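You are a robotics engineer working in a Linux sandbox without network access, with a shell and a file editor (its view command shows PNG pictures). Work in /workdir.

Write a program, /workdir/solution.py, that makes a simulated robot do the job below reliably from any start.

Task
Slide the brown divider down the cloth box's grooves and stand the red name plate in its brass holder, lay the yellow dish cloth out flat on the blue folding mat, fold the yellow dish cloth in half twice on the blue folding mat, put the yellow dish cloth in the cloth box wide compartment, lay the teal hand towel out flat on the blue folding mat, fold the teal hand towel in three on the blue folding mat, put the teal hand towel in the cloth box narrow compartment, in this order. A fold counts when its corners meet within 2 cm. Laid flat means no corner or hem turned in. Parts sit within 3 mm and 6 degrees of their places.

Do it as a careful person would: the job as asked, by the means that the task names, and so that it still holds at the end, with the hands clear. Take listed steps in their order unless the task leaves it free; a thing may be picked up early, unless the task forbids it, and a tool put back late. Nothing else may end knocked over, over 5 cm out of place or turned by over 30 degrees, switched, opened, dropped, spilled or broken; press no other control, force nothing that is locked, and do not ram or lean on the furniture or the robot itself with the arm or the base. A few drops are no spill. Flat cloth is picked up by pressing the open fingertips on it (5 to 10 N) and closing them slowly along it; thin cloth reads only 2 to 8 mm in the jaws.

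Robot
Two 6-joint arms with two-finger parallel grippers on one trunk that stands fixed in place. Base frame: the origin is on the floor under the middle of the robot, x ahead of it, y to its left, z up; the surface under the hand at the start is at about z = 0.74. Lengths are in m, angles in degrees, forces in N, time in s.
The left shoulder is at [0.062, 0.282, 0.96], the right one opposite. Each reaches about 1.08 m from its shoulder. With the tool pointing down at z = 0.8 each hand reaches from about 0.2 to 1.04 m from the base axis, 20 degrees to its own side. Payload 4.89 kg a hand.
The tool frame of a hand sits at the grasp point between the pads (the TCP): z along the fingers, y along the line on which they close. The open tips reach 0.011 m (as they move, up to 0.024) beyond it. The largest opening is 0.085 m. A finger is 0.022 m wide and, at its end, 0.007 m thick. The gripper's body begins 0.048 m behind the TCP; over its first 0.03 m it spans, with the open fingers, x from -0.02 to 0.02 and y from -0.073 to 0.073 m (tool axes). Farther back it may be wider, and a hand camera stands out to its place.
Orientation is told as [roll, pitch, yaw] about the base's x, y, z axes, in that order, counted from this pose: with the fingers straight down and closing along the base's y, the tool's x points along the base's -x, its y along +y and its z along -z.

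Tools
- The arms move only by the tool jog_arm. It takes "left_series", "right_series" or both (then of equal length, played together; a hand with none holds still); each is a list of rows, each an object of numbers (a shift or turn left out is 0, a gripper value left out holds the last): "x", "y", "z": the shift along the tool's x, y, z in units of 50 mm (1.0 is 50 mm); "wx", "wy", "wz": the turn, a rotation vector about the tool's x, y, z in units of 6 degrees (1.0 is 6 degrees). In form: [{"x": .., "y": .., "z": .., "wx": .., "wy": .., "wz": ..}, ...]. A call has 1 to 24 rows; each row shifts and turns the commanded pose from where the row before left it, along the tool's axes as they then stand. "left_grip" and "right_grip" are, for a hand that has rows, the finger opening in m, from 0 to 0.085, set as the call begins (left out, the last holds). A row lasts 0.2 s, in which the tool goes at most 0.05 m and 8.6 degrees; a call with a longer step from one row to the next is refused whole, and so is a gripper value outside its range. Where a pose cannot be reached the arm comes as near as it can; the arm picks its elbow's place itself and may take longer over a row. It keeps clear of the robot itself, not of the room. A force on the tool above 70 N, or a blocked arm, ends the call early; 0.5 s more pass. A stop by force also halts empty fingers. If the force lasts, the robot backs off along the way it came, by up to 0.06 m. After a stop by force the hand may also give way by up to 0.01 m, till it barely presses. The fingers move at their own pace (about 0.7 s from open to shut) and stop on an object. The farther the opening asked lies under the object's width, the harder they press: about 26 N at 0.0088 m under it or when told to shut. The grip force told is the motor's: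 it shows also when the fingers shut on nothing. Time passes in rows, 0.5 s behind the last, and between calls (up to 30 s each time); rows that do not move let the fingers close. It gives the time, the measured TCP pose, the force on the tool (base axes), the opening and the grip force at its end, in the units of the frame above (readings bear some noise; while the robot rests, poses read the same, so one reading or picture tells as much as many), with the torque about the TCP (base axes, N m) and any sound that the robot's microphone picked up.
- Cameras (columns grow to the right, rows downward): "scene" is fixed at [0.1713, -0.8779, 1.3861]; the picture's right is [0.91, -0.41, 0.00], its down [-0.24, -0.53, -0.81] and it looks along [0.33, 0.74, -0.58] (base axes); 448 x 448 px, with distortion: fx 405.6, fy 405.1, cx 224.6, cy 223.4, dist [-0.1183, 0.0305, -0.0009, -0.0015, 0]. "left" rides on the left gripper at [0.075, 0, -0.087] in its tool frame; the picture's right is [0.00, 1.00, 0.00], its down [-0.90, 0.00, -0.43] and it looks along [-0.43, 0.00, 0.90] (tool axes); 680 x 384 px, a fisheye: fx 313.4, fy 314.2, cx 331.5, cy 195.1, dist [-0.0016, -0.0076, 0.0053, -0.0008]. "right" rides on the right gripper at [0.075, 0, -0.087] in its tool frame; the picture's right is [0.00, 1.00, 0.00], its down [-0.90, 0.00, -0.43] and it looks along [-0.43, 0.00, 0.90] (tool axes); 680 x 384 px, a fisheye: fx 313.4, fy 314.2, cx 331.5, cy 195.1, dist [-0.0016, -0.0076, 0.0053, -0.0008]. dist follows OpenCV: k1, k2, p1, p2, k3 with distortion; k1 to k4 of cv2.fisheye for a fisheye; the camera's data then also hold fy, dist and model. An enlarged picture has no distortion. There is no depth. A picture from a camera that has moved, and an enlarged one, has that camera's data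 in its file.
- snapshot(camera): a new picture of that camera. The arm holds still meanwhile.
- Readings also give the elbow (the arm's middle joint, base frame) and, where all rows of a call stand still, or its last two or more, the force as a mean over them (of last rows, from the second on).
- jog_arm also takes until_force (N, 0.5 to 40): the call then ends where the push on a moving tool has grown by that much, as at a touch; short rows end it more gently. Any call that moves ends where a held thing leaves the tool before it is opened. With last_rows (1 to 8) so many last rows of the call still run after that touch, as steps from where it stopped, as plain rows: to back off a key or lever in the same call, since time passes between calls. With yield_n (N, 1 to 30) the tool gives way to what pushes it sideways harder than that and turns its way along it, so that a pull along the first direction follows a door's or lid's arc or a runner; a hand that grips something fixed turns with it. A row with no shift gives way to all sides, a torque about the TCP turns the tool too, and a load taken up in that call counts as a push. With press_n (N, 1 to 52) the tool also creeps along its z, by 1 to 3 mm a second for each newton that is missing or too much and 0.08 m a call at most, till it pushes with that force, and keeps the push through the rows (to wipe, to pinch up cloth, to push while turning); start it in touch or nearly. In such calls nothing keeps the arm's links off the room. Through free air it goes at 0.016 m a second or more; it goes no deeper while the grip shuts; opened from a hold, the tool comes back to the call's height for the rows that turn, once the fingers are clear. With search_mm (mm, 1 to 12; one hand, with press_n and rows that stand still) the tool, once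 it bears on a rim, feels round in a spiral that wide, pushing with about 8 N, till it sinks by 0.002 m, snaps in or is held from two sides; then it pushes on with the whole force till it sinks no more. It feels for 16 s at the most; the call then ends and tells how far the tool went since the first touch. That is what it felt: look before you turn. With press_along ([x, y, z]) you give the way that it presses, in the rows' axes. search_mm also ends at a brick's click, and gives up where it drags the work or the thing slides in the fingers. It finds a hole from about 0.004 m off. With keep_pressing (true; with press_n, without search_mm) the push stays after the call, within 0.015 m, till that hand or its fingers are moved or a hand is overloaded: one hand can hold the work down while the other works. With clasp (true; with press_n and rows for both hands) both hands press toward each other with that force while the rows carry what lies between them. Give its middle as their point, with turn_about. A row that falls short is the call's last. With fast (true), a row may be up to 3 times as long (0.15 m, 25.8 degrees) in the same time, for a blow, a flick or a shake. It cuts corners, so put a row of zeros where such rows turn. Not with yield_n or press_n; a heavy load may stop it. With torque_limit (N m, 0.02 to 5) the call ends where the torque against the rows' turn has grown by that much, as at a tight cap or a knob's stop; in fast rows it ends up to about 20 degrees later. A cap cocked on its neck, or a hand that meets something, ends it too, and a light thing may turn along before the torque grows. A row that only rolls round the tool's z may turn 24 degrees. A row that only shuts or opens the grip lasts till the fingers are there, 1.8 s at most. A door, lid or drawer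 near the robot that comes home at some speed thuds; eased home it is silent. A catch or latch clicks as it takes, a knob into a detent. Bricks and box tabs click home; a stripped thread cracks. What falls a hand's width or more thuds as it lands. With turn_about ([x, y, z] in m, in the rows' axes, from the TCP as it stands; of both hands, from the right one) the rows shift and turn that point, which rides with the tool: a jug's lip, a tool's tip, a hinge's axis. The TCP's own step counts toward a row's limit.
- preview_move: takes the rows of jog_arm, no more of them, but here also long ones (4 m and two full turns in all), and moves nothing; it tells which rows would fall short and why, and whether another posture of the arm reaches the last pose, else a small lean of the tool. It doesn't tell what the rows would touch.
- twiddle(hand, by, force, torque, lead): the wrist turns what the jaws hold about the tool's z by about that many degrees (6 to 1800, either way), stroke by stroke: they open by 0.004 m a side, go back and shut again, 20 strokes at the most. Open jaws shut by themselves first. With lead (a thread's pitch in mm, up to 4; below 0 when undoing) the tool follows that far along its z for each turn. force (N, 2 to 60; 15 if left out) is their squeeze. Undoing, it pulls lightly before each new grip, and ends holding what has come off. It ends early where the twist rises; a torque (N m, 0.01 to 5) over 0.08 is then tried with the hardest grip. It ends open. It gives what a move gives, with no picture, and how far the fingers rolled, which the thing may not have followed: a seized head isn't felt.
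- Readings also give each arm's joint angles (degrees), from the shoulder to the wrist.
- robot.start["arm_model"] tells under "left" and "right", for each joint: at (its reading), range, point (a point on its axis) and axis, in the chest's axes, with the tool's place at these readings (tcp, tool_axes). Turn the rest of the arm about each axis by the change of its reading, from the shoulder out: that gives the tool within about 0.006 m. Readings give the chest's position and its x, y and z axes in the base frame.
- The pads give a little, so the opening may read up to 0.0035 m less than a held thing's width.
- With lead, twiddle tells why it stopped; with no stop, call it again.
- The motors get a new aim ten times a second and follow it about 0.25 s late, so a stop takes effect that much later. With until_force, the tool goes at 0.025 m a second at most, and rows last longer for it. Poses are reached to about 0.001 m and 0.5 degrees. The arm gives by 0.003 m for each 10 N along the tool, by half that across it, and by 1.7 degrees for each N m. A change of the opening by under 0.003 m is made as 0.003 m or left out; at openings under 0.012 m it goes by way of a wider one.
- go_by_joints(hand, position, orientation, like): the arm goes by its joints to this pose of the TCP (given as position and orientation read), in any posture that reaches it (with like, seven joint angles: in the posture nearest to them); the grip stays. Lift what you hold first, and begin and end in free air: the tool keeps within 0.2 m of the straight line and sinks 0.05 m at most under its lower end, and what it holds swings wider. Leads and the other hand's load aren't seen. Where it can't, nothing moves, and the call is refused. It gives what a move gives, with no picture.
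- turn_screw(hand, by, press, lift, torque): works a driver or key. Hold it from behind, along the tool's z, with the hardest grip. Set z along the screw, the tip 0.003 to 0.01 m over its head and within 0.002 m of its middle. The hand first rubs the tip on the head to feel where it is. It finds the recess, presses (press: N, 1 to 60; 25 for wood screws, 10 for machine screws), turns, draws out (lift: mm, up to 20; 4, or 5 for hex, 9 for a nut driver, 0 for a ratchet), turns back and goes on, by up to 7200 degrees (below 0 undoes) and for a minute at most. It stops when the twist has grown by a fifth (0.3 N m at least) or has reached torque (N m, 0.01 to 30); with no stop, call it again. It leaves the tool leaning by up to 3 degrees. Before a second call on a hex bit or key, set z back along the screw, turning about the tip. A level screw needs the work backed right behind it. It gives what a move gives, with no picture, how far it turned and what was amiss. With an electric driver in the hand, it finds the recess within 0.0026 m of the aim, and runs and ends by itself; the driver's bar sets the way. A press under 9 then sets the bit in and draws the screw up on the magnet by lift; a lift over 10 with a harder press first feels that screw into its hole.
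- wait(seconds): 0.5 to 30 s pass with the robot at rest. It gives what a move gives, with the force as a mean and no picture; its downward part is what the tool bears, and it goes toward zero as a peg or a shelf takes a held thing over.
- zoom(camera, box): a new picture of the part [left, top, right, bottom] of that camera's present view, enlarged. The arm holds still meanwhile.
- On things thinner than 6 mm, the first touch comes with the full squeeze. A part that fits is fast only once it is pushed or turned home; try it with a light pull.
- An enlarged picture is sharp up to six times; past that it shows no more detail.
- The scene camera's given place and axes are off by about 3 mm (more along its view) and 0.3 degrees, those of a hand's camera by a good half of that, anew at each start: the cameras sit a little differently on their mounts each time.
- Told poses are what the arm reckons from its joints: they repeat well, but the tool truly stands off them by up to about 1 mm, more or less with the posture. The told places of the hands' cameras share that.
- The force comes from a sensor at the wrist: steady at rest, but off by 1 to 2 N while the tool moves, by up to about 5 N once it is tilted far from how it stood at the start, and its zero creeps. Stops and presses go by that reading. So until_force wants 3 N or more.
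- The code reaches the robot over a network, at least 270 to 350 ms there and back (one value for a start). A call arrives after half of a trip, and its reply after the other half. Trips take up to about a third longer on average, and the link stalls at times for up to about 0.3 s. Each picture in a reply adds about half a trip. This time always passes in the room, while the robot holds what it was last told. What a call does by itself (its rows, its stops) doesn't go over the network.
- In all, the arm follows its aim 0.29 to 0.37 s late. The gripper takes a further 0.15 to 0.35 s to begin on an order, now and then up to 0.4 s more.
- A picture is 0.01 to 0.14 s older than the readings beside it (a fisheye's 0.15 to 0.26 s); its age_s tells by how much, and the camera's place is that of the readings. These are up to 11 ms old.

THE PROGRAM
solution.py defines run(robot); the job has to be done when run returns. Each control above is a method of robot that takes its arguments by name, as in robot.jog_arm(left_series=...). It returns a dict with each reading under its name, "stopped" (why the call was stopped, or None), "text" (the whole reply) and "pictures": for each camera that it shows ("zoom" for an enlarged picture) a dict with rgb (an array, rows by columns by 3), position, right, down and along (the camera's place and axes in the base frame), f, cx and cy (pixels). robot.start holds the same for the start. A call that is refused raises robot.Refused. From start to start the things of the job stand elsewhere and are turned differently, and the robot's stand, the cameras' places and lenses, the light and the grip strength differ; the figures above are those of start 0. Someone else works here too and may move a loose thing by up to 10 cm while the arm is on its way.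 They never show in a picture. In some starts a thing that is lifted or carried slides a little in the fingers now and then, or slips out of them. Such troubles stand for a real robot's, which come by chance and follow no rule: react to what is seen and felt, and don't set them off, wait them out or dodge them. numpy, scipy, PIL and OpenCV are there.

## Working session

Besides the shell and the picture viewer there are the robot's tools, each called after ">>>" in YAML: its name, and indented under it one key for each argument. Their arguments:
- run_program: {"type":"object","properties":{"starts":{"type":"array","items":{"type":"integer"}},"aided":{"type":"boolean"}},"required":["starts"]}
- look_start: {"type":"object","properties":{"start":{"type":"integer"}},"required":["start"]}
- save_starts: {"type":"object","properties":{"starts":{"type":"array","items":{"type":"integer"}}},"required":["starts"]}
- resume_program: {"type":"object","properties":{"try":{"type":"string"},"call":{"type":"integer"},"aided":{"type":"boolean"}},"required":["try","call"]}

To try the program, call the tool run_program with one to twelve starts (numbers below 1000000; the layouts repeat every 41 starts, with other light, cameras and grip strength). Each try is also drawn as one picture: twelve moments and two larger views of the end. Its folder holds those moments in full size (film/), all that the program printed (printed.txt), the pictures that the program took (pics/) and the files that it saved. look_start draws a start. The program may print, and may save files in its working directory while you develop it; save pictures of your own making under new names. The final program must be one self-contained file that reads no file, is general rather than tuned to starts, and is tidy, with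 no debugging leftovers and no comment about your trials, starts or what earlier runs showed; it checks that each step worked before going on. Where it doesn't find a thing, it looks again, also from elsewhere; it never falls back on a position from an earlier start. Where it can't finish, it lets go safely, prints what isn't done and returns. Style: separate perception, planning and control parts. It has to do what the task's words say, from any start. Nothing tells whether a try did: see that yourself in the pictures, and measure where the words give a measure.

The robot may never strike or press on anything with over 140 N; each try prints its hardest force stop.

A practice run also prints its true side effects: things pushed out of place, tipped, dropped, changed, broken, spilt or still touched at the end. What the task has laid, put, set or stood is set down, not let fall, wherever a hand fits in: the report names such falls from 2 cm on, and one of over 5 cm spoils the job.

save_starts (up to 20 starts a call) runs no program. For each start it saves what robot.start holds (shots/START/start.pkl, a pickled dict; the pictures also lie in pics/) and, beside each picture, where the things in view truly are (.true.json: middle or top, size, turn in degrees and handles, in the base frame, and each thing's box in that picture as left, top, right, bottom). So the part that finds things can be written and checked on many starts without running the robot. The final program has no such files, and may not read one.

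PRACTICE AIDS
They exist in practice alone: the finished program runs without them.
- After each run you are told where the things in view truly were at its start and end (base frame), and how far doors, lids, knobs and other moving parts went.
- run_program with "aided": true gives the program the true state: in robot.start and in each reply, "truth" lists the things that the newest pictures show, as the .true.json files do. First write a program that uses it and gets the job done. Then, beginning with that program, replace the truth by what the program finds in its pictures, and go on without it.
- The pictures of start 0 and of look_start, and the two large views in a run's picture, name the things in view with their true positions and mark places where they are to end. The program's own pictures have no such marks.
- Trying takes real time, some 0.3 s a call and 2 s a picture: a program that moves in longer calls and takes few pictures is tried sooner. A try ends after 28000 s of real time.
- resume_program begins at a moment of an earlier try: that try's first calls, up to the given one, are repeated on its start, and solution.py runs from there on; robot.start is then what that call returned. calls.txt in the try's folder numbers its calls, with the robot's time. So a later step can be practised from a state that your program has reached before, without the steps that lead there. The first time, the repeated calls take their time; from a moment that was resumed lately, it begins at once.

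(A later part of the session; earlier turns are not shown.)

>>> run_program:
  starts: [4,6,11,13,14,17,18,19,20,21,22,23]
  aided: true

```text
start 4: the program ran to its end; ended at 1438 s after 680 calls; force stops 0; side effects: none; picture: runs/063_start4/film.png
truly, at the start (base frame, m): brown divider middle [0.798, -0.131, 0.768], turned -82.0 degrees; red name plate middle [0.857, -0.123, 0.781], turned -82.0 degrees; yellow dish cloth middle [0.527, 0.236, 0.76], its own corners [[0.515, 0.248, 0.741], [0.494, 0.167, 0.745], [0.604, 0.223, 0.741], [0.523, 0.333, 0.741]], 21% lying open; blue folding mat top [0.57, -0.03, 0.742], turned -90.0 degrees; cloth box wide compartment top [0.637, -0.38, 0.746], turned -90.0 degrees; teal hand towel middle [0.749, 0.27, 0.755], its own corners [[0.778, 0.363, 0.764], [0.818, 0.284, 0.741], [0.819, 0.158, 0.744], [0.644, 0.248, 0.741]], 41% lying open; cloth box narrow compartment top [0.483, -0.38, 0.746], turned -90.0 degrees; cloth box middle [0.585, -0.38, 0.758], turned -90.0 degrees; slotted rest middle [0.828, -0.127, 0.749], turned -82.0 degrees
truly, at the end (base frame, m): brown divider middle [0.544, -0.383, 0.768], turned -90.0 degrees; red name plate middle [0.74, -0.381, 0.781], turned -89.0 degrees; yellow dish cloth middle [0.642, -0.409, 0.751], its own corners [[0.577, -0.334, 0.751], [0.581, -0.336, 0.747], [0.577, -0.346, 0.76], [0.592, -0.333, 0.752]], 26% lying open; blue folding mat top [0.57, -0.03, 0.742], turned -90.0 degrees; cloth box wide compartment top [0.637, -0.382, 0.746], turned -90.0 degrees; teal hand towel middle [0.487, -0.336, 0.762], its own corners [[0.525, -0.299, 0.786], [0.438, -0.203, 0.749], [0.523, -0.287, 0.747], [0.525, -0.49, 0.774]], 38%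 lying open; cloth box narrow compartment top [0.483, -0.383, 0.746], turned -90.0 degrees; cloth box middle [0.584, -0.382, 0.758], turned -90.0 degrees
truly, parts that move: number thirty-four staff locker door turns from 0 (shut) to 92 (open) degrees: 0 at the start, 0 to 0 on the way, 0 at the end
FAILED the teal hand towel does not lie neatly folded in its compartment

start 6: the program ran to its end; ended at 1184 s after 573 calls; force stops 0; side effects: none; picture: runs/063_start6/film.png
truly, at the start (base frame, m): brown divider middle [0.74, 0.042, 0.768], turned -84.0 degrees; red name plate middle [0.799, 0.048, 0.781], turned -84.0 degrees; yellow dish cloth middle [0.456, 0.366, 0.758], its own corners [[0.431, 0.367, 0.741], [0.398, 0.309, 0.744], [0.526, 0.342, 0.741], [0.437, 0.468, 0.741]], 28% lying open; blue folding mat top [0.52, 0.02, 0.742], turned -90.0 degrees; cloth box wide compartment top [0.587, -0.33, 0.746], turned -90.0 degrees; teal hand towel middle [0.69, 0.371, 0.754], its own corners [[0.748, 0.451, 0.75], [0.767, 0.38, 0.741], [0.745, 0.255, 0.751], [0.575, 0.345, 0.741]], 39% lying open; cloth box narrow compartment top [0.433, -0.33, 0.746], turned -90.0 degrees; cloth box middle [0.535, -0.33, 0.758], turned -90.0 degrees; slotted rest middle [0.77, 0.045, 0.749], turned -84.0 degrees
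truly, at the end (base frame, m): brown divider middle [0.498, -0.331, 0.768], turned -90.0 degrees; red name plate middle [0.694, -0.329, 0.781], turned -90.0 degrees; yellow dish cloth middle [0.516, 0.016, 0.747], its own corners [[0.633, 0.09, 0.743], [0.391, 0.076, 0.751], [0.385, 0.079, 0.752], [0.631, 0.079, 0.753]], 45% lying open; blue folding mat top [0.52, 0.02, 0.742], turned -90.0 degrees; cloth box wide compartment top [0.591, -0.33, 0.746], turned -90.0 degrees; teal hand towel middle [0.69, 0.371, 0.754], its own corners [[0.748, 0.451, 0.75], [0.767, 0.38, 0.741], [0.745, 0.255, 0.751], [0.575, 0.345, 0.741]], 39% lying open; cloth box narrow compartment top [0.437, -0.33, 0.746], turned -90.0 degrees; cloth box middle [0.538, -0.33, 0.758], turned -90.0 degrees
truly, parts that move: number thirty-four staff locker door turns from 0 (shut) to 92 (open) degrees: 0 at the start, 0 to 0 on the way, 0 at the end; broom cupboard door turns from 0 (shut) to 108 (open) degrees: 0 at the start, 0 to 0 on the way, 0 at the end
FAILED the yellow dish cloth does not lie neatly folded in its compartment

start 11: the program ran to its end; ended at 1388 s after 663 calls; force stops 1, the hardest at 70 N; side effects: none; picture: runs/063_start11/film.png
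truly, at the start (base frame, m): brown divider middle [0.748, -0.207, 0.768], turned -78.0 degrees; red name plate middle [0.806, -0.194, 0.781], turned -78.0 degrees; yellow dish cloth middle [0.46, 0.256, 0.76], its own corners [[0.436, 0.268, 0.741], [0.45, 0.186, 0.751], [0.528, 0.235, 0.741], [0.434, 0.342, 0.741]], 24% lying open; blue folding mat top [0.52, -0.08, 0.742], turned -90.0 degrees; cloth box wide compartment top [0.588, -0.43, 0.746], turned -90.0 degrees; teal hand towel middle [0.665, 0.227, 0.752], its own corners [[0.716, 0.356, 0.741], [0.744, 0.214, 0.741], [0.709, 0.107, 0.743], [0.533, 0.205, 0.743]], 51% lying open; cloth box narrow compartment top [0.434, -0.43, 0.746], turned -90.0 degrees; cloth box middle [0.535, -0.43, 0.758], turned -90.0 degrees; slotted rest middle [0.777, -0.2, 0.749], turned -78.0 degrees
truly, at the end (base frame, m): brown divider middle [0.496, -0.432, 0.768], turned -90.0 degrees; red name plate middle [0.693, -0.431, 0.781], turned -90.0 degrees; yellow dish cloth middle [0.517, -0.092, 0.747], its own corners [[0.667, -0.031, 0.743], [0.628, -0.043, 0.748], [0.379, -0.046, 0.746], [0.399, -0.02, 0.755]], 50% lying open; blue folding mat top [0.52, -0.08, 0.742], turned -90.0 degrees; cloth box wide compartment top [0.589, -0.431, 0.746], turned -90.0 degrees; teal hand towel middle [0.665, 0.227, 0.752], its own corners [[0.716, 0.356, 0.741], [0.744, 0.214, 0.741], [0.709, 0.107, 0.743], [0.533, 0.205, 0.743]], 51% lying open; cloth box narrow compartment top [0.435, -0.431, 0.746], turned -90.0 degrees; cloth box middle [0.536, -0.431, 0.758], turned -90.0 degrees
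truly, parts that move: number thirty-four staff locker door turns from 0 (shut) to 92 (open) degrees: 0 at the start, 0 to 0 on the way, 0 at the end; broom cupboard door turns from 0 (shut) to 108 (open) degrees: 0 at the start, 0 to 0 on the way, 0 at the end
FAILED the yellow dish cloth does not lie neatly folded in its compartment

start 13: the program ran to its end; ended at 2054 s after 958 calls; force stops 0; side effects: none; picture: runs/063_start13/film.png
truly, at the start (base frame, m): brown divider middle [0.827, -0.055, 0.768], turned -95.0 degrees; red name plate middle [0.887, -0.06, 0.781], turned -95.0 degrees; yellow dish cloth middle [0.575, 0.342, 0.758], its own corners [[0.549, 0.331, 0.741], [0.564, 0.268, 0.743], [0.646, 0.326, 0.741], [0.543, 0.438, 0.743]], 26% lying open; blue folding mat top [0.62, -0.03, 0.742], turned -90.0 degrees; cloth box wide compartment top [0.687, -0.38, 0.746], turned -90.0 degrees; teal hand towel middle [0.752, 0.273, 0.752], its own corners [[0.809, 0.394, 0.741], [0.829, 0.259, 0.741], [0.802, 0.148, 0.744], [0.626, 0.244, 0.743]], 52% lying open; cloth box narrow compartment top [0.533, -0.38, 0.746], turned -90.0 degrees; cloth box middle [0.635, -0.38, 0.758], turned -90.0 degrees; slotted rest middle [0.857, -0.057, 0.749], turned -95.0 degrees
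truly, at the end (base frame, m): brown divider middle [0.594, -0.381, 0.768], turned -90.0 degrees; red name plate middle [0.791, -0.381, 0.781], turned -90.0 degrees; yellow dish cloth middle [0.694, -0.412, 0.751], its own corners [[0.628, -0.351, 0.747], [0.622, -0.345, 0.747], [0.623, -0.346, 0.764], [0.65, -0.357, 0.771]], 26% lying open; blue folding mat top [0.62, -0.03, 0.742], turned -90.0 degrees; cloth box wide compartment top [0.688, -0.38, 0.746], turned -90.0 degrees; teal hand towel middle [0.543, -0.389, 0.758], its own corners [[0.564, -0.501, 0.778], [0.553, -0.494, 0.747], [0.509, -0.297, 0.747], [0.57, -0.276, 0.755]], 31% lying open; cloth box narrow compartment top [0.534, -0.38, 0.746], turned -90.0 degrees; cloth box middle [0.635, -0.38, 0.758], turned -90.0 degrees
truly, parts that move: number thirty-four staff locker door turns from 0 (shut) to 92 (open) degrees: 0 at the start, 0 to 0 on the way, 0 at the end; broom cupboard door turns from 0 (shut) to 108 (open) degrees: 0 at the start, 0 to 0 on the way, 0 at the end

start 14: the program ran to its end; ended at 1710 s after 768 calls; force stops 0; side effects: none; picture: runs/063_start14/film.png
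truly, at the start (base frame, m): brown divider middle [0.807, -0.002, 0.768], turned -88.0 degrees; red name plate middle [0.867, 0.0, 0.781], turned -88.0 degrees; yellow dish cloth middle [0.498, 0.352, 0.758], its own corners [[0.472, 0.369, 0.741], [0.444, 0.296, 0.746], [0.561, 0.341, 0.741], [0.466, 0.441, 0.741]], 26% lying open; blue folding mat top [0.57, 0.02, 0.742], turned -90.0 degrees; cloth box wide compartment top [0.637, -0.33, 0.746], turned -90.0 degrees; teal hand towel middle [0.74, 0.325, 0.754], its own corners [[0.782, 0.411, 0.759], [0.808, 0.333, 0.744], [0.782, 0.207, 0.741], [0.646, 0.305, 0.741]], 35% lying open; cloth box narrow compartment top [0.483, -0.33, 0.746], turned -90.0 degrees; cloth box middle [0.585, -0.33, 0.758], turned -90.0 degrees; slotted rest middle [0.837, -0.001, 0.749], turned -88.0 degrees; broom cupboard door middle [0.509, 0.85, 1.015], turned to 0.0 degrees (shut 0.0, open 108.0)
truly, at the end (base frame, m): brown divider middle [0.544, -0.331, 0.769], turned -90.0 degrees; red name plate middle [0.74, -0.331, 0.781], turned -90.0 degrees; yellow dish cloth middle [0.564, 0.016, 0.748], its own corners [[0.439, 0.077, 0.76], [0.687, 0.075, 0.762], [0.692, 0.083, 0.752], [0.444, 0.073, 0.752]], 44% lying open; blue folding mat top [0.57, 0.02, 0.742], turned -90.0 degrees; cloth box wide compartment top [0.638, -0.331, 0.746], turned -90.0 degrees; teal hand towel middle [0.74, 0.325, 0.754], its own corners [[0.782, 0.411, 0.759], [0.808, 0.333, 0.744], [0.782, 0.207, 0.741], [0.646, 0.305, 0.741]], 35% lying open; cloth box narrow compartment top [0.484, -0.33, 0.746], turned -90.0 degrees; cloth box middle [0.585, -0.33, 0.758], turned -90.0 degrees
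truly, parts that move: broom cupboard door turns from 0 (shut) to 108 (open) degrees: 0 at the start, 0 to 0 on the way, 0 at the end; number thirty-four staff locker door turns from 0 (shut) to 92 (open) degrees: 0 at the start, 0 to 0 on the way, 0 at the end
FAILED the yellow dish cloth does not lie neatly folded in its compartment

start 17: the program ran to its end; ended at 907 s after 425 calls; force stops 0; side effects: none; picture: runs/063_start17/film.png
truly, at the start (base frame, m): brown divider middle [0.89, -0.248, 0.768], turned -91.0 degrees; red name plate middle [0.95, -0.248, 0.781], turned -91.0 degrees; yellow dish cloth middle [0.609, 0.177, 0.758], its own corners [[0.587, 0.185, 0.741], [0.597, 0.119, 0.741], [0.644, 0.171, 0.741], [0.604, 0.275, 0.742]], 25% lying open; blue folding mat top [0.67, -0.13, 0.742], turned -90.0 degrees; cloth box wide compartment top [0.737, -0.48, 0.746], turned -90.0 degrees; teal hand towel middle [0.86, 0.166, 0.755], its own corners [[0.894, 0.255, 0.765], [0.931, 0.177, 0.741], [0.938, 0.064, 0.741], [0.764, 0.152, 0.741]], 38% lying open; cloth box narrow compartment top [0.583, -0.48, 0.746], turned -90.0 degrees; cloth box middle [0.685, -0.48, 0.758], turned -90.0 degrees
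truly, at the end (base frame, m): brown divider middle [0.644, -0.481, 0.768], turned -90.0 degrees; red name plate middle [0.841, -0.481, 0.781], turned -90.0 degrees; yellow dish cloth middle [0.733, -0.139, 0.749], its own corners [[0.806, -0.07, 0.743], [0.768, -0.057, 0.765], [0.768, -0.058, 0.752], [0.798, -0.073, 0.747]], 27% lying open; blue folding mat top [0.67, -0.13, 0.742], turned -90.0 degrees; cloth box wide compartment top [0.737, -0.48, 0.746], turned -90.0 degrees; teal hand towel middle [0.86, 0.166, 0.755], its own corners [[0.894, 0.255, 0.765], [0.931, 0.177, 0.741], [0.938, 0.064, 0.741], [0.764, 0.152, 0.741]], 38% lying open; cloth box narrow compartment top [0.583, -0.48, 0.746], turned -90.0 degrees; cloth box middle [0.685, -0.48, 0.758], turned -90.0 degrees
truly, parts that move: number thirty-four staff locker door turns from 0 (shut) to 92 (open) degrees: 0 at the start, 0 to 0 on the way, 0 at the end
FAILED the yellow dish cloth does not lie neatly folded in its compartment

start 18: the program ran to its end; ended at 888 s after 443 calls; force stops 0; side effects: none; picture: runs/063_start18/film.png
truly, at the start (base frame, m): brown divider middle [0.846, -0.174, 0.768], turned -94.0 degrees; red name plate middle [0.906, -0.178, 0.781], turned -94.0 degrees; yellow dish cloth middle [0.569, 0.204, 0.758], its own corners [[0.551, 0.215, 0.741], [0.54, 0.143, 0.741], [0.623, 0.192, 0.741], [0.545, 0.296, 0.741]], 23% lying open; blue folding mat top [0.62, -0.08, 0.742], turned -90.0 degrees; cloth box wide compartment top [0.687, -0.43, 0.746], turned -90.0 degrees; teal hand towel middle [0.805, 0.199, 0.751], its own corners [[0.78, 0.335, 0.741], [0.88, 0.223, 0.741], [0.889, 0.097, 0.746], [0.702, 0.154, 0.742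]], 47% lying open; cloth box narrow compartment top [0.533, -0.43, 0.746], turned -90.0 degrees; cloth box middle [0.635, -0.43, 0.758], turned -90.0 degrees; slotted rest middle [0.876, -0.176, 0.749], turned -94.0 degrees
truly, at the end (base frame, m): brown divider middle [0.595, -0.431, 0.768], turned -90.0 degrees; red name plate middle [0.793, -0.43, 0.781], turned -90.0 degrees; yellow dish cloth middle [0.679, -0.443, 0.75], its own corners [[0.611, -0.373, 0.762], [0.607, -0.404, 0.754], [0.605, -0.392, 0.747], [0.604, -0.381, 0.748]], 27% lying open; blue folding mat top [0.62, -0.08, 0.742], turned -90.0 degrees; cloth box wide compartment top [0.689, -0.43, 0.746], turned -90.0 degrees; teal hand towel middle [0.559, -0.428, 0.755], its own corners [[0.522, -0.304, 0.754], [0.592, -0.318, 0.775], [0.572, -0.552, 0.775], [0.53, -0.547, 0.747]], 31% lying open; cloth box narrow compartment top [0.535, -0.43, 0.746], turned -90.0 degrees; cloth box middle [0.637, -0.43, 0.758], turned -90.0 degrees
truly, parts that move: number thirty-four staff locker door turns from 0 (shut) to 92 (open) degrees: 0 at the start, 0 to 0 on the way, 0 at the end

start 19: the program ran to its end; ended at 351 s after 206 calls; force stops 0; side effects: none; picture: runs/063_start19/film.png
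truly, at the start (base frame, m): brown divider middle [0.815, -0.09, 0.768], turned -91.0 degrees; red name plate middle [0.875, -0.091, 0.781], turned -91.0 degrees; yellow dish cloth middle [0.509, 0.323, 0.761], its own corners [[0.496, 0.329, 0.741], [0.492, 0.257, 0.745], [0.576, 0.318, 0.741], [0.483, 0.413, 0.741]], 19% lying open; blue folding mat top [0.57, 0.02, 0.742], turned -90.0 degrees; cloth box wide compartment top [0.638, -0.33, 0.746], turned -90.0 degrees; teal hand towel middle [0.765, 0.322, 0.754], its own corners [[0.836, 0.384, 0.76], [0.82, 0.293, 0.741], [0.764, 0.197, 0.742], [0.678, 0.358, 0.741]], 35% lying open; cloth box narrow compartment top [0.484, -0.33, 0.746], turned -90.0 degrees; cloth box middle [0.585, -0.33, 0.758], turned -90.0 degrees; slotted rest middle [0.845, -0.091, 0.749], turned -91.0 degrees
truly, at the end (base frame, m): brown divider middle [0.545, -0.331, 0.768], turned -90.0 degrees; red name plate middle [0.742, -0.33, 0.781], turned -90.0 degrees; yellow dish cloth middle [0.509, 0.323, 0.761], its own corners [[0.496, 0.329, 0.741], [0.492, 0.257, 0.745], [0.576, 0.318, 0.741], [0.483, 0.413, 0.741]], 19% lying open; blue folding mat top [0.57, 0.02, 0.742], turned -90.0 degrees; cloth box wide compartment top [0.638, -0.33, 0.746], turned -90.0 degrees; teal hand towel middle [0.765, 0.322, 0.754], its own corners [[0.836, 0.384, 0.76], [0.82, 0.293, 0.741], [0.764, 0.197, 0.742], [0.678, 0.358, 0.741]], 35% lying open; cloth box narrow compartment top [0.484, -0.33, 0.746], turned -90.0 degrees; cloth box middle [0.585, -0.33, 0.758], turned -90.0 degrees
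truly, parts that move: number thirty-four staff locker door turns from 0 (shut) to 92 (open) degrees: 0 at the start, 0 to 0 on the way, 0 at the end

start 20: the program ran to its end; ended at 1052 s after 506 calls; force stops 0; side effects: none; picture: runs/063_start20/film.png
truly, at the start (base frame, m): brown divider middle [0.917, -0.104, 0.768], turned -72.0 degrees; red name plate middle [0.974, -0.085, 0.781], turned -72.0 degrees; yellow dish cloth middle [0.633, 0.374, 0.758], its own corners [[0.606, 0.379, 0.741], [0.613, 0.308, 0.741], [0.703, 0.37, 0.741], [0.589, 0.466, 0.743]], 26% lying open; blue folding mat top [0.67, 0.02, 0.742], turned -90.0 degrees; cloth box wide compartment top [0.737, -0.33, 0.746], turned -90.0 degrees; teal hand towel middle [0.85, 0.324, 0.752], its own corners [[0.9, 0.445, 0.741], [0.919, 0.304, 0.741], [0.915, 0.216, 0.746], [0.754, 0.264, 0.741]], 44% lying open; cloth box narrow compartment top [0.583, -0.33, 0.746], turned -90.0 degrees; cloth box middle [0.685, -0.33, 0.758], turned -90.0 degrees
truly, at the end (base frame, m): brown divider middle [0.643, -0.33, 0.768], turned -90.0 degrees; red name plate middle [0.839, -0.329, 0.781], turned -90.0 degrees; yellow dish cloth middle [0.73, -0.346, 0.75], its own corners [[0.787, -0.279, 0.747], [0.79, -0.278, 0.748], [0.805, -0.274, 0.747], [0.795, -0.292, 0.765]], 27% lying open; blue folding mat top [0.67, 0.02, 0.742], turned -90.0 degrees; cloth box wide compartment top [0.736, -0.33, 0.746], turned -90.0 degrees; teal hand towel middle [0.561, -0.327, 0.754], its own corners [[0.527, -0.44, 0.761], [0.542, -0.21, 0.782], [0.593, -0.208, 0.747], [0.599, -0.448, 0.751]], 32% lying open; cloth box narrow compartment top [0.582, -0.33, 0.746],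 turned -90.0 degrees; cloth box middle [0.684, -0.33, 0.758], turned -90.0 degrees
truly, parts that move: number thirty-four staff locker door turns from 0 (shut) to 92 (open) degrees: 0 at the start, 0 to 0 on the way, 0 at the end; broom cupboard door turns from 0 (shut) to 108 (open) degrees: 0 at the start, 0 to 0 on the way, 0 at the end

start 21: the program ran to its end; ended at 1083 s after 518 calls; force stops 0; side effects: none; picture: runs/063_start21/film.png
truly, at the start (base frame, m): brown divider middle [0.78, -0.033, 0.768], turned -90.0 degrees; red name plate middle [0.84, -0.033, 0.781], turned -90.0 degrees; yellow dish cloth middle [0.522, 0.34, 0.757], its own corners [[0.492, 0.355, 0.741], [0.485, 0.281, 0.741], [0.568, 0.328, 0.741], [0.506, 0.43, 0.741]], 29% lying open; blue folding mat top [0.57, -0.03, 0.742], turned -90.0 degrees; cloth box wide compartment top [0.637, -0.38, 0.746], turned -90.0 degrees; teal hand towel middle [0.748, 0.253, 0.753], its own corners [[0.824, 0.313, 0.769], [0.819, 0.217, 0.741], [0.785, 0.134, 0.758], [0.616, 0.248, 0.741]], 46% lying open; cloth box narrow compartment top [0.483, -0.38, 0.746], turned -90.0 degrees; cloth box middle [0.585, -0.38, 0.758], turned -90.0 degrees; slotted rest middle [0.81, -0.033, 0.749], turned -90.0 degrees
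truly, at the end (base frame, m): brown divider middle [0.546, -0.381, 0.768], turned -90.0 degrees; red name plate middle [0.742, -0.38, 0.781], turned -90.0 degrees; yellow dish cloth middle [0.642, -0.405, 0.75], its own corners [[0.705, -0.332, 0.747], [0.707, -0.332, 0.75], [0.708, -0.337, 0.762], [0.705, -0.342, 0.747]], 27% lying open; blue folding mat top [0.57, -0.03, 0.742], turned -90.0 degrees; cloth box wide compartment top [0.639, -0.38, 0.746], turned -90.0 degrees; teal hand towel middle [0.494, -0.356, 0.756], its own corners [[0.524, -0.263, 0.771], [0.485, -0.259, 0.747], [0.542, -0.3, 0.752], [0.516, -0.494, 0.752]], 30% lying open; cloth box narrow compartment top [0.485, -0.38, 0.746], turned -90.0 degrees; cloth box middle [0.586, -0.38, 0.758], turned -90.0 degrees
truly, parts that move: number thirty-four staff locker door turns from 0 (shut) to 92 (open) degrees: 0 at the start, 0 to 0 on the way, 0 at the end; broom cupboard door turns from 0 (shut) to 108 (open) degrees: 0 at the start, 0 to 0 on the way, 0 at the end
FAILED the teal hand towel does not lie neatly folded in its compartment

start 22: the program ran to its end; ended at 679 s after 348 calls; force stops 0; side effects: none; picture: runs/063_start22/film.png
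truly, at the start (base frame, m): brown divider middle [0.738, -0.037, 0.768], turned -93.0 degrees; red name plate middle [0.798, -0.039, 0.781], turned -93.0 degrees; yellow dish cloth middle [0.486, 0.346, 0.758], its own corners [[0.46, 0.336, 0.741], [0.485, 0.278, 0.744], [0.562, 0.336, 0.741], [0.442, 0.438, 0.745]], 27% lying open; blue folding mat top [0.52, -0.03, 0.742], turned -90.0 degrees; cloth box wide compartment top [0.587, -0.38, 0.746], turned -90.0 degrees; teal hand towel middle [0.693, 0.253, 0.752], its own corners [[0.65, 0.385, 0.741], [0.769, 0.288, 0.741], [0.795, 0.16, 0.747], [0.593, 0.2, 0.741]], 48% lying open; cloth box narrow compartment top [0.433, -0.38, 0.746], turned -90.0 degrees; cloth box middle [0.535, -0.38, 0.758], turned -90.0 degrees
truly, at the end (base frame, m): brown divider middle [0.495, -0.381, 0.768], turned -90.0 degrees; red name plate middle [0.691, -0.381, 0.781], turned -90.0 degrees; yellow dish cloth middle [0.609, -0.034, 0.751], its own corners [[0.553, 0.031, 0.743], [0.62, 0.056, 0.755], [0.579, 0.05, 0.748], [0.539, 0.029, 0.748]], 28% lying open; blue folding mat top [0.52, -0.03, 0.742], turned -90.0 degrees; cloth box wide compartment top [0.588, -0.38, 0.746], turned -90.0 degrees; teal hand towel middle [0.693, 0.253, 0.752], its own corners [[0.65, 0.385, 0.741], [0.769, 0.288, 0.741], [0.795, 0.16, 0.747], [0.593, 0.2, 0.741]], 48% lying open; cloth box narrow compartment top [0.434, -0.38, 0.746], turned -90.0 degrees; cloth box middle [0.535, -0.38, 0.758], turned -90.0 degrees
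truly, parts that move: number thirty-four staff locker door turns from 0 (shut) to 92 (open) degrees: 0 at the start, 0 to 0 on the way, 0 at the end; broom cupboard door turns from 0 (shut) to 108 (open) degrees: 0 at the start, 0 to 0 on the way, 0 at the end
FAILED the yellow dish cloth does not lie neatly folded in its compartment

start 23: the program ran to its end; ended at 439 s after 232 calls; force stops 0; side effects: none; picture: runs/063_start23/film.png
truly, at the start (base frame, m): brown divider middle [0.85, -0.161, 0.768], turned -82.0 degrees; red name plate middle [0.91, -0.153, 0.781], turned -82.0 degrees; yellow dish cloth middle [0.539, 0.176, 0.76], its own corners [[0.512, 0.187, 0.741], [0.521, 0.106, 0.741], [0.595, 0.177, 0.742], [0.498, 0.27, 0.741]], 25% lying open; blue folding mat top [0.62, -0.13, 0.742], turned -90.0 degrees; cloth box wide compartment top [0.687, -0.48, 0.746], turned -90.0 degrees; teal hand towel middle [0.738, 0.227, 0.753], its own corners [[0.802, 0.298, 0.767], [0.808, 0.206, 0.741], [0.782, 0.111, 0.741], [0.615, 0.209, 0.743]], 41% lying open; cloth box narrow compartment top [0.533, -0.48, 0.746], turned -90.0 degrees; cloth box middle [0.635, -0.48, 0.758], turned -90.0 degrees; slotted rest middle [0.88, -0.157, 0.749], turned -82.0 degrees
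truly, at the end (base frame, m): brown divider middle [0.595, -0.48, 0.768], turned -90.0 degrees; red name plate middle [0.791, -0.481, 0.781], turned -90.0 degrees; yellow dish cloth middle [0.772, 0.166, 0.757], its own corners [[0.737, 0.235, 0.765], [0.706, 0.174, 0.745], [0.695, 0.207, 0.764], [0.762, 0.141, 0.741]], 21% lying open; blue folding mat top [0.62, -0.13, 0.742], turned -90.0 degrees; cloth box wide compartment top [0.688, -0.48, 0.746], turned -90.0 degrees; teal hand towel middle [0.688, 0.201, 0.752], its own corners [[0.677, 0.179, 0.753], [0.62, 0.073, 0.741], [0.684, 0.101, 0.766], [0.785, 0.252, 0.758]], 43% lying open; cloth box narrow compartment top [0.534, -0.48, 0.746], turned -90.0 degrees; cloth box middle [0.635, -0.48, 0.758], turned -90.0 degrees
truly, parts that move: number thirty-four staff locker door turns from 0 (shut) to 92 (open) degrees: 0 at the start, 0 to 0 on the way, 0 at the end; broom cupboard door turns from 0 (shut) to 108 (open) degrees: 0 at the start, 0 to 0 on the way, 0 at the end
FAILED the yellow dish cloth is not to be seen
```

```bash
cd /workdir; ls src dev | head -120; wc -l src/*
```

```text
dev:
_keys.py
arch.py
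b.sh
base.py
big.py
build.sh
cam.py
cl.py
common.py
corners.py
drape2.py
drape3.py
e1.py
e2.py
e3.py
e4.py
ed.py
feas.py
feas2.py
flipfn.py
full.py
hook.py
jl.py
keys.py
lab.py
lib.py
log.py
looks.py
looks2.py
miss.py
mont.py
op.py
pinches.py
pleats.py
r0.py
r1.py
r2.py
r3.py
r4.py
rec.py
rect.py
see.sh
show.sh
shuts.py
src_v1
src_v2
src_v3
stack.py
stowby.py
t10.py
t11.py
t12.py
t13.py
t14.py
t15.py
t16.py
t17.py
t18.py
t19.py
t2.py
t20.py
t21.py
t22.py
t23.py
t24.py
t25.py
t26.py
t27.py
t28.py
t29.py
t3.py
t30.py
t31.py
t32.py
t33.py
t4.py
t5.py
t6.py
t7.py
t8.py
t9.py
t_flat.py
tab.py

src:
00_head.py
10_camera.py
11_edges.py
12_mat.py
13_parts.py
16_cloth.py
20_plan_arm.py
22_plan_parts.py
26_plan_cloth.py
30_control.py
31_part_hands.py
32_cloth_hands.py
40_bench.py
41_job_parts.py
42_job_cloth.py
50_run.py
   190 src/00_head.py
   134 src/10_camera.py
    57 src/11_edges.py
    53 src/12_mat.py
   176 src/13_parts.py
   228 src/16_cloth.py
   222 src/20_plan_arm.py
   116 src/22_plan_parts.py
   304 src/26_plan_cloth.py
   139 src/30_control.py
    78 src/31_part_hands.py
   119 src/32_cloth_hands.py
    90 src/40_bench.py
    88 src/41_job_parts.py
   195 src/42_job_cloth.py
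    25 src/50_run.py
  2214 total
```

```bash
cd /workdir; cat src/42_job_cloth.py src/50_run.py
```

```text
FOLD_TOLERANCES = (0.02, 0.03)


class ClothJob:
    """Lays one cloth flat, folds it and stows it, looking at it after every move."""
    cloth = wide = stowing = parts = None

    def __init__(self, bench, waiting=None):
        self.bench, self.rig, self.mat, self.waiting = bench, bench.rig, bench.mat, waiting
        self.hands = ClothHands(bench.rig)
        self.site = Rect(bench.mat.world([0.0, -0.018]), np.full(2, self.cloth.side), bench.mat.yaw)
        self.shape = self.neighbour = None
        self.crease_way = self.loose_way = self.site.axes[0]
        self.tolerance = 0.0

    def finish(self):
        self.look(self.mat.world([0.08, 0.25]))
        for attempt, self.tolerance in enumerate(FOLD_TOLERANCES):
            if attempt:
                self.unfold()
            self.flatten()
            if self.fold() and self.stow():
                return
        raise StepFailed(f"the {self.cloth.name} does not lie neatly folded in its compartment")

    def look(self, likely=None):
        bench = self.bench
        self.shape = bench.find_cloth(self.cloth, self.site.centre if likely is None else likely)
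        self.neighbour = spot_cloth(self.waiting, bench.overview, self.mat, bench.box) if self.waiting else None

    def assign(self, tracks):
        return assign_hands(tracks, self.rig.parking, self.rig.obstacles)

    def handle(self, tracks, speed, **pinching):
        """Pinch and follow the tracks. Tells the hands that hold the cloth at the end; none if it got away."""
        path = self.assign(tracks)
        on_cloth = sum(pose.opening > 0.0 for pose in tracks[0])
        if path is None or not self.hands.pinch(path[:on_cloth], **pinching):
            return []
        if not self.hands.carry(path[on_cloth:], speed):
            self.hands.put_down(self.mat)
            return []
        return list(path[0])

    # Laying flat

    def flatten(self):
        tried, areas = [], [0.0, 0.0]
        for lifts in range(14):
            if self.lies_flat(0.008 if lifts < 6 else 0.013):
                return
            self.clear_site()
            areas.append(self.shape.area / self.cloth.side ** 2)
            stuck = areas[-1] < 0.55 and max(areas[-2:]) < areas[-3] + 0.03
            if stuck:
                areas = [0.0, 0.0]
            tried = self.lift_and_lay(tried, stuck)
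            self.look()
            self.smooth()
        if not self.lies_flat(0.013):
            raise StepFailed(f"the {self.cloth.name} does not lie flat")

    def lies_flat(self, longest_flap):
        return (self.shape.area > 0.95 * self.cloth.side ** 2 and self.mat.overhang(self.shape.outline).max() < 0.004
                and all(length < longest_flap for length, _, _ in turned_in_flaps(self.cloth, self.shape)))

    def clear_site(self):
        """Move the cloth that waits its turn aside if it has got onto the site."""
        if self.neighbour is None or self.site.overhang(self.neighbour).min() > 0.0:
            return
        shape = self.bench.find_cloth(self.waiting, self.neighbour.mean(axis=0))
        for track in clearing_tracks(shape, self.site, self.mat.world([0.15, 0.42]), self.shape.outline):
            if self.assign([track]):
                self.hands.release(self.handle([track], 0.15))
                break
        self.look(self.shape.centre)

    def lift_and_lay(self, tried, one_handed):
        """Lift the cloth by the most promising pinches not yet tried, and lay it down again."""
        for pinches in lifting_options(self.cloth, self.shape, one_handed, self.neighbour):
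            if any(len(old) == len(pinches) and all(min(distance(p.point, q.point) for q in old) < 0.015 for p in pinches)
                   for old in tried):
                continue
            laid = self.draw_out(pinches[0]) if len(pinches) == 1 else self.spread(pinches)
            if laid is not None:
                return [] if laid else tried + [pinches]
        raise StepFailed(f"the {self.cloth.name} offers no edge to take it by")

    def draw_out(self, pinch):
        """Hang the cloth from one hand and draw it across the site. Tells whether that worked; None if out of reach."""
        track, way = dragging_track(self.cloth, pinch, self.site)
        if not self.assign([track]):
            return None
        holders = self.handle([track], 0.2)
        if holders:
            self.hands.turn_out(holders, way)
        return bool(holders)

    def spread(self, pinches):
        """Hang the cloth between both hands and lay it down turned over. Tells whether that worked; None if out of reach."""
        hands, tracks = self.hands, hanging_tracks(self.cloth, pinches, self.site)
        if not self.assign(tracks):
            return None
        if not self.handle(tracks, 0.2, dig=True):
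            return False
        if hands.stretch(1.41 * self.cloth.side):
            laying, way = laying_path(self.cloth, pinches, {hand: self.rig.pose(hand) for hand in HANDS}, self.site)
            if hands.carry(laying[:1]) and hands.carry(laying[1:], 0.17):
                hands.turn_out(HANDS, way)
                return True
        hands.put_down(self.mat)
        return False

    def smooth(self):
        """Turn out the corners and hems of a nearly flat cloth."""
        flaps = turned_in_flaps(self.cloth, self.shape) if self.shape.area > 0.88 * self.cloth.side ** 2 else []
        if 0 < len(flaps) <= 9 and not self.lies_flat(0.008):
            for path in filter(None, (self.assign([smoothing_track(*flap)]) for flap in flaps)):
                self.hands.iron(*path)
            self.look()

    # Folding and stowing

    def fold(self):
        raise NotImplementedError

    def is_folded(self, parts):
        return fold_misfit(self.cloth, self.shape, parts) < self.tolerance

    def make_fold(self, tracks, way, **pinching):
        holders = self.handle(tracks, 0.15, **pinching)
        if holders and way is None:
            self.hands.release(holders)
        elif holders:
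            self.hands.push_over(holders, way)
        self.look()

    def stow(self):
        """Tells whether the cloth ends folded in its compartment."""
        for _ in range(3):
            sheet, space = self.shape.sheet, compartment(self.bench.find_box(), self.wide)
            tracks = self.stowing(sheet, sheet.side_facing(self.crease_way), space)
            holders = self.handle(tracks, 0.1)
            if holders:
                self.hands.release(holders)
                space = compartment(self.bench.find_box(), self.wide)
                self.look(space.centre)
                return self.is_folded(self.parts) and space.overhang(self.shape.outline).max() < 0.003
            self.look()
            if not self.is_folded(self.parts):
                break
        return False

    def unfold(self):
        """Undo a poor fold by lifting the cloth by its top layer."""
        for turn in range(4):
            drawn = self.draw_out(unfolding_pinches(self.shape, self.loose_way)[turn])
            if drawn is not None:
                self.look(None if drawn else self.shape.centre)
            if drawn:
                return


class DishClothJob(ClothJob):
    cloth, wide, stowing, parts = DISH_CLOTH, True, staticmethod(drawing_in), (2, 2)

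    def fold(self):
        """Tells whether the cloth ends folded in half twice."""
        ahead, self.crease_way = self.site.axes[0], -self.site.axes[1]
        self.loose_way = -self.crease_way
        for _ in range(2):
            if self.lies_flat(0.013):
                self.make_fold(halving(self.shape.sheet, self.site.centre, self.crease_way), self.crease_way)
        before_box = self.site.world([np.clip(self.site.local(compartment(self.bench.box, self.wide).centre)[0], -0.07, 0.07), 0.0])
        for _ in range(3):
            if self.is_folded((1, 2)):
                tracks = quartering(self.shape.sheet, self.shape.curled_side(ahead) + 2, before_box, self.crease_way)
                self.loose_way = unit((tracks[0][-1].tip - tracks[1][-1].tip)[:2]) - self.crease_way
                self.make_fold(tracks, None, least=FOUR_PLIES)
        return self.is_folded(self.parts)


class HandTowelJob(ClothJob):
    cloth, wide, stowing, parts = HAND_TOWEL, False, staticmethod(lifting_in), (1, 3)

    def fold(self):
        """Tells whether the towel ends folded in three."""
        for _ in range(2):
            if self.lies_flat(0.013):
                tracks, way = pleating(self.shape.sheet, self.shape.curled_side(self.site.axes[0]) + 2)
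                self.crease_way = self.loose_way = -way
                self.make_fold(tracks, way)
        return self.is_folded(self.parts)


def withdraw(bench):
    """Set down whatever is still held, and take the hands clear."""
    if bench.mat is not None:
        ClothHands(bench.rig).put_down(bench.mat)
    bench.rig.travel({}, grip=WIDE_OPEN)


def run(robot):
    bench = Bench(Rig(robot))
    steps = [("sliding the brown divider down its grooves", lambda: PartJob(bench, DIVIDER).fit()),
             ("standing the red name plate in its holder", lambda: PartJob(bench, NAME_PLATE).fit()),
             ("folding and stowing the yellow dish cloth", lambda: DishClothJob(bench, waiting=HAND_TOWEL).finish()),
             ("folding and stowing the teal hand towel", lambda: HandTowelJob(bench).finish())]
    try:
        bench.survey()
        while steps:
            steps[0][1]()
            print("Done:", steps.pop(0)[0])
    except (StepFailed, robot.Refused) as trouble:
        print(f"Stopped: {trouble}. Not done: " + "; ".join(name for name, _ in steps))
    try:
        withdraw(bench)
    except robot.Refused as trouble:
        print(f"The hands could not be taken clear: {trouble}")
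```

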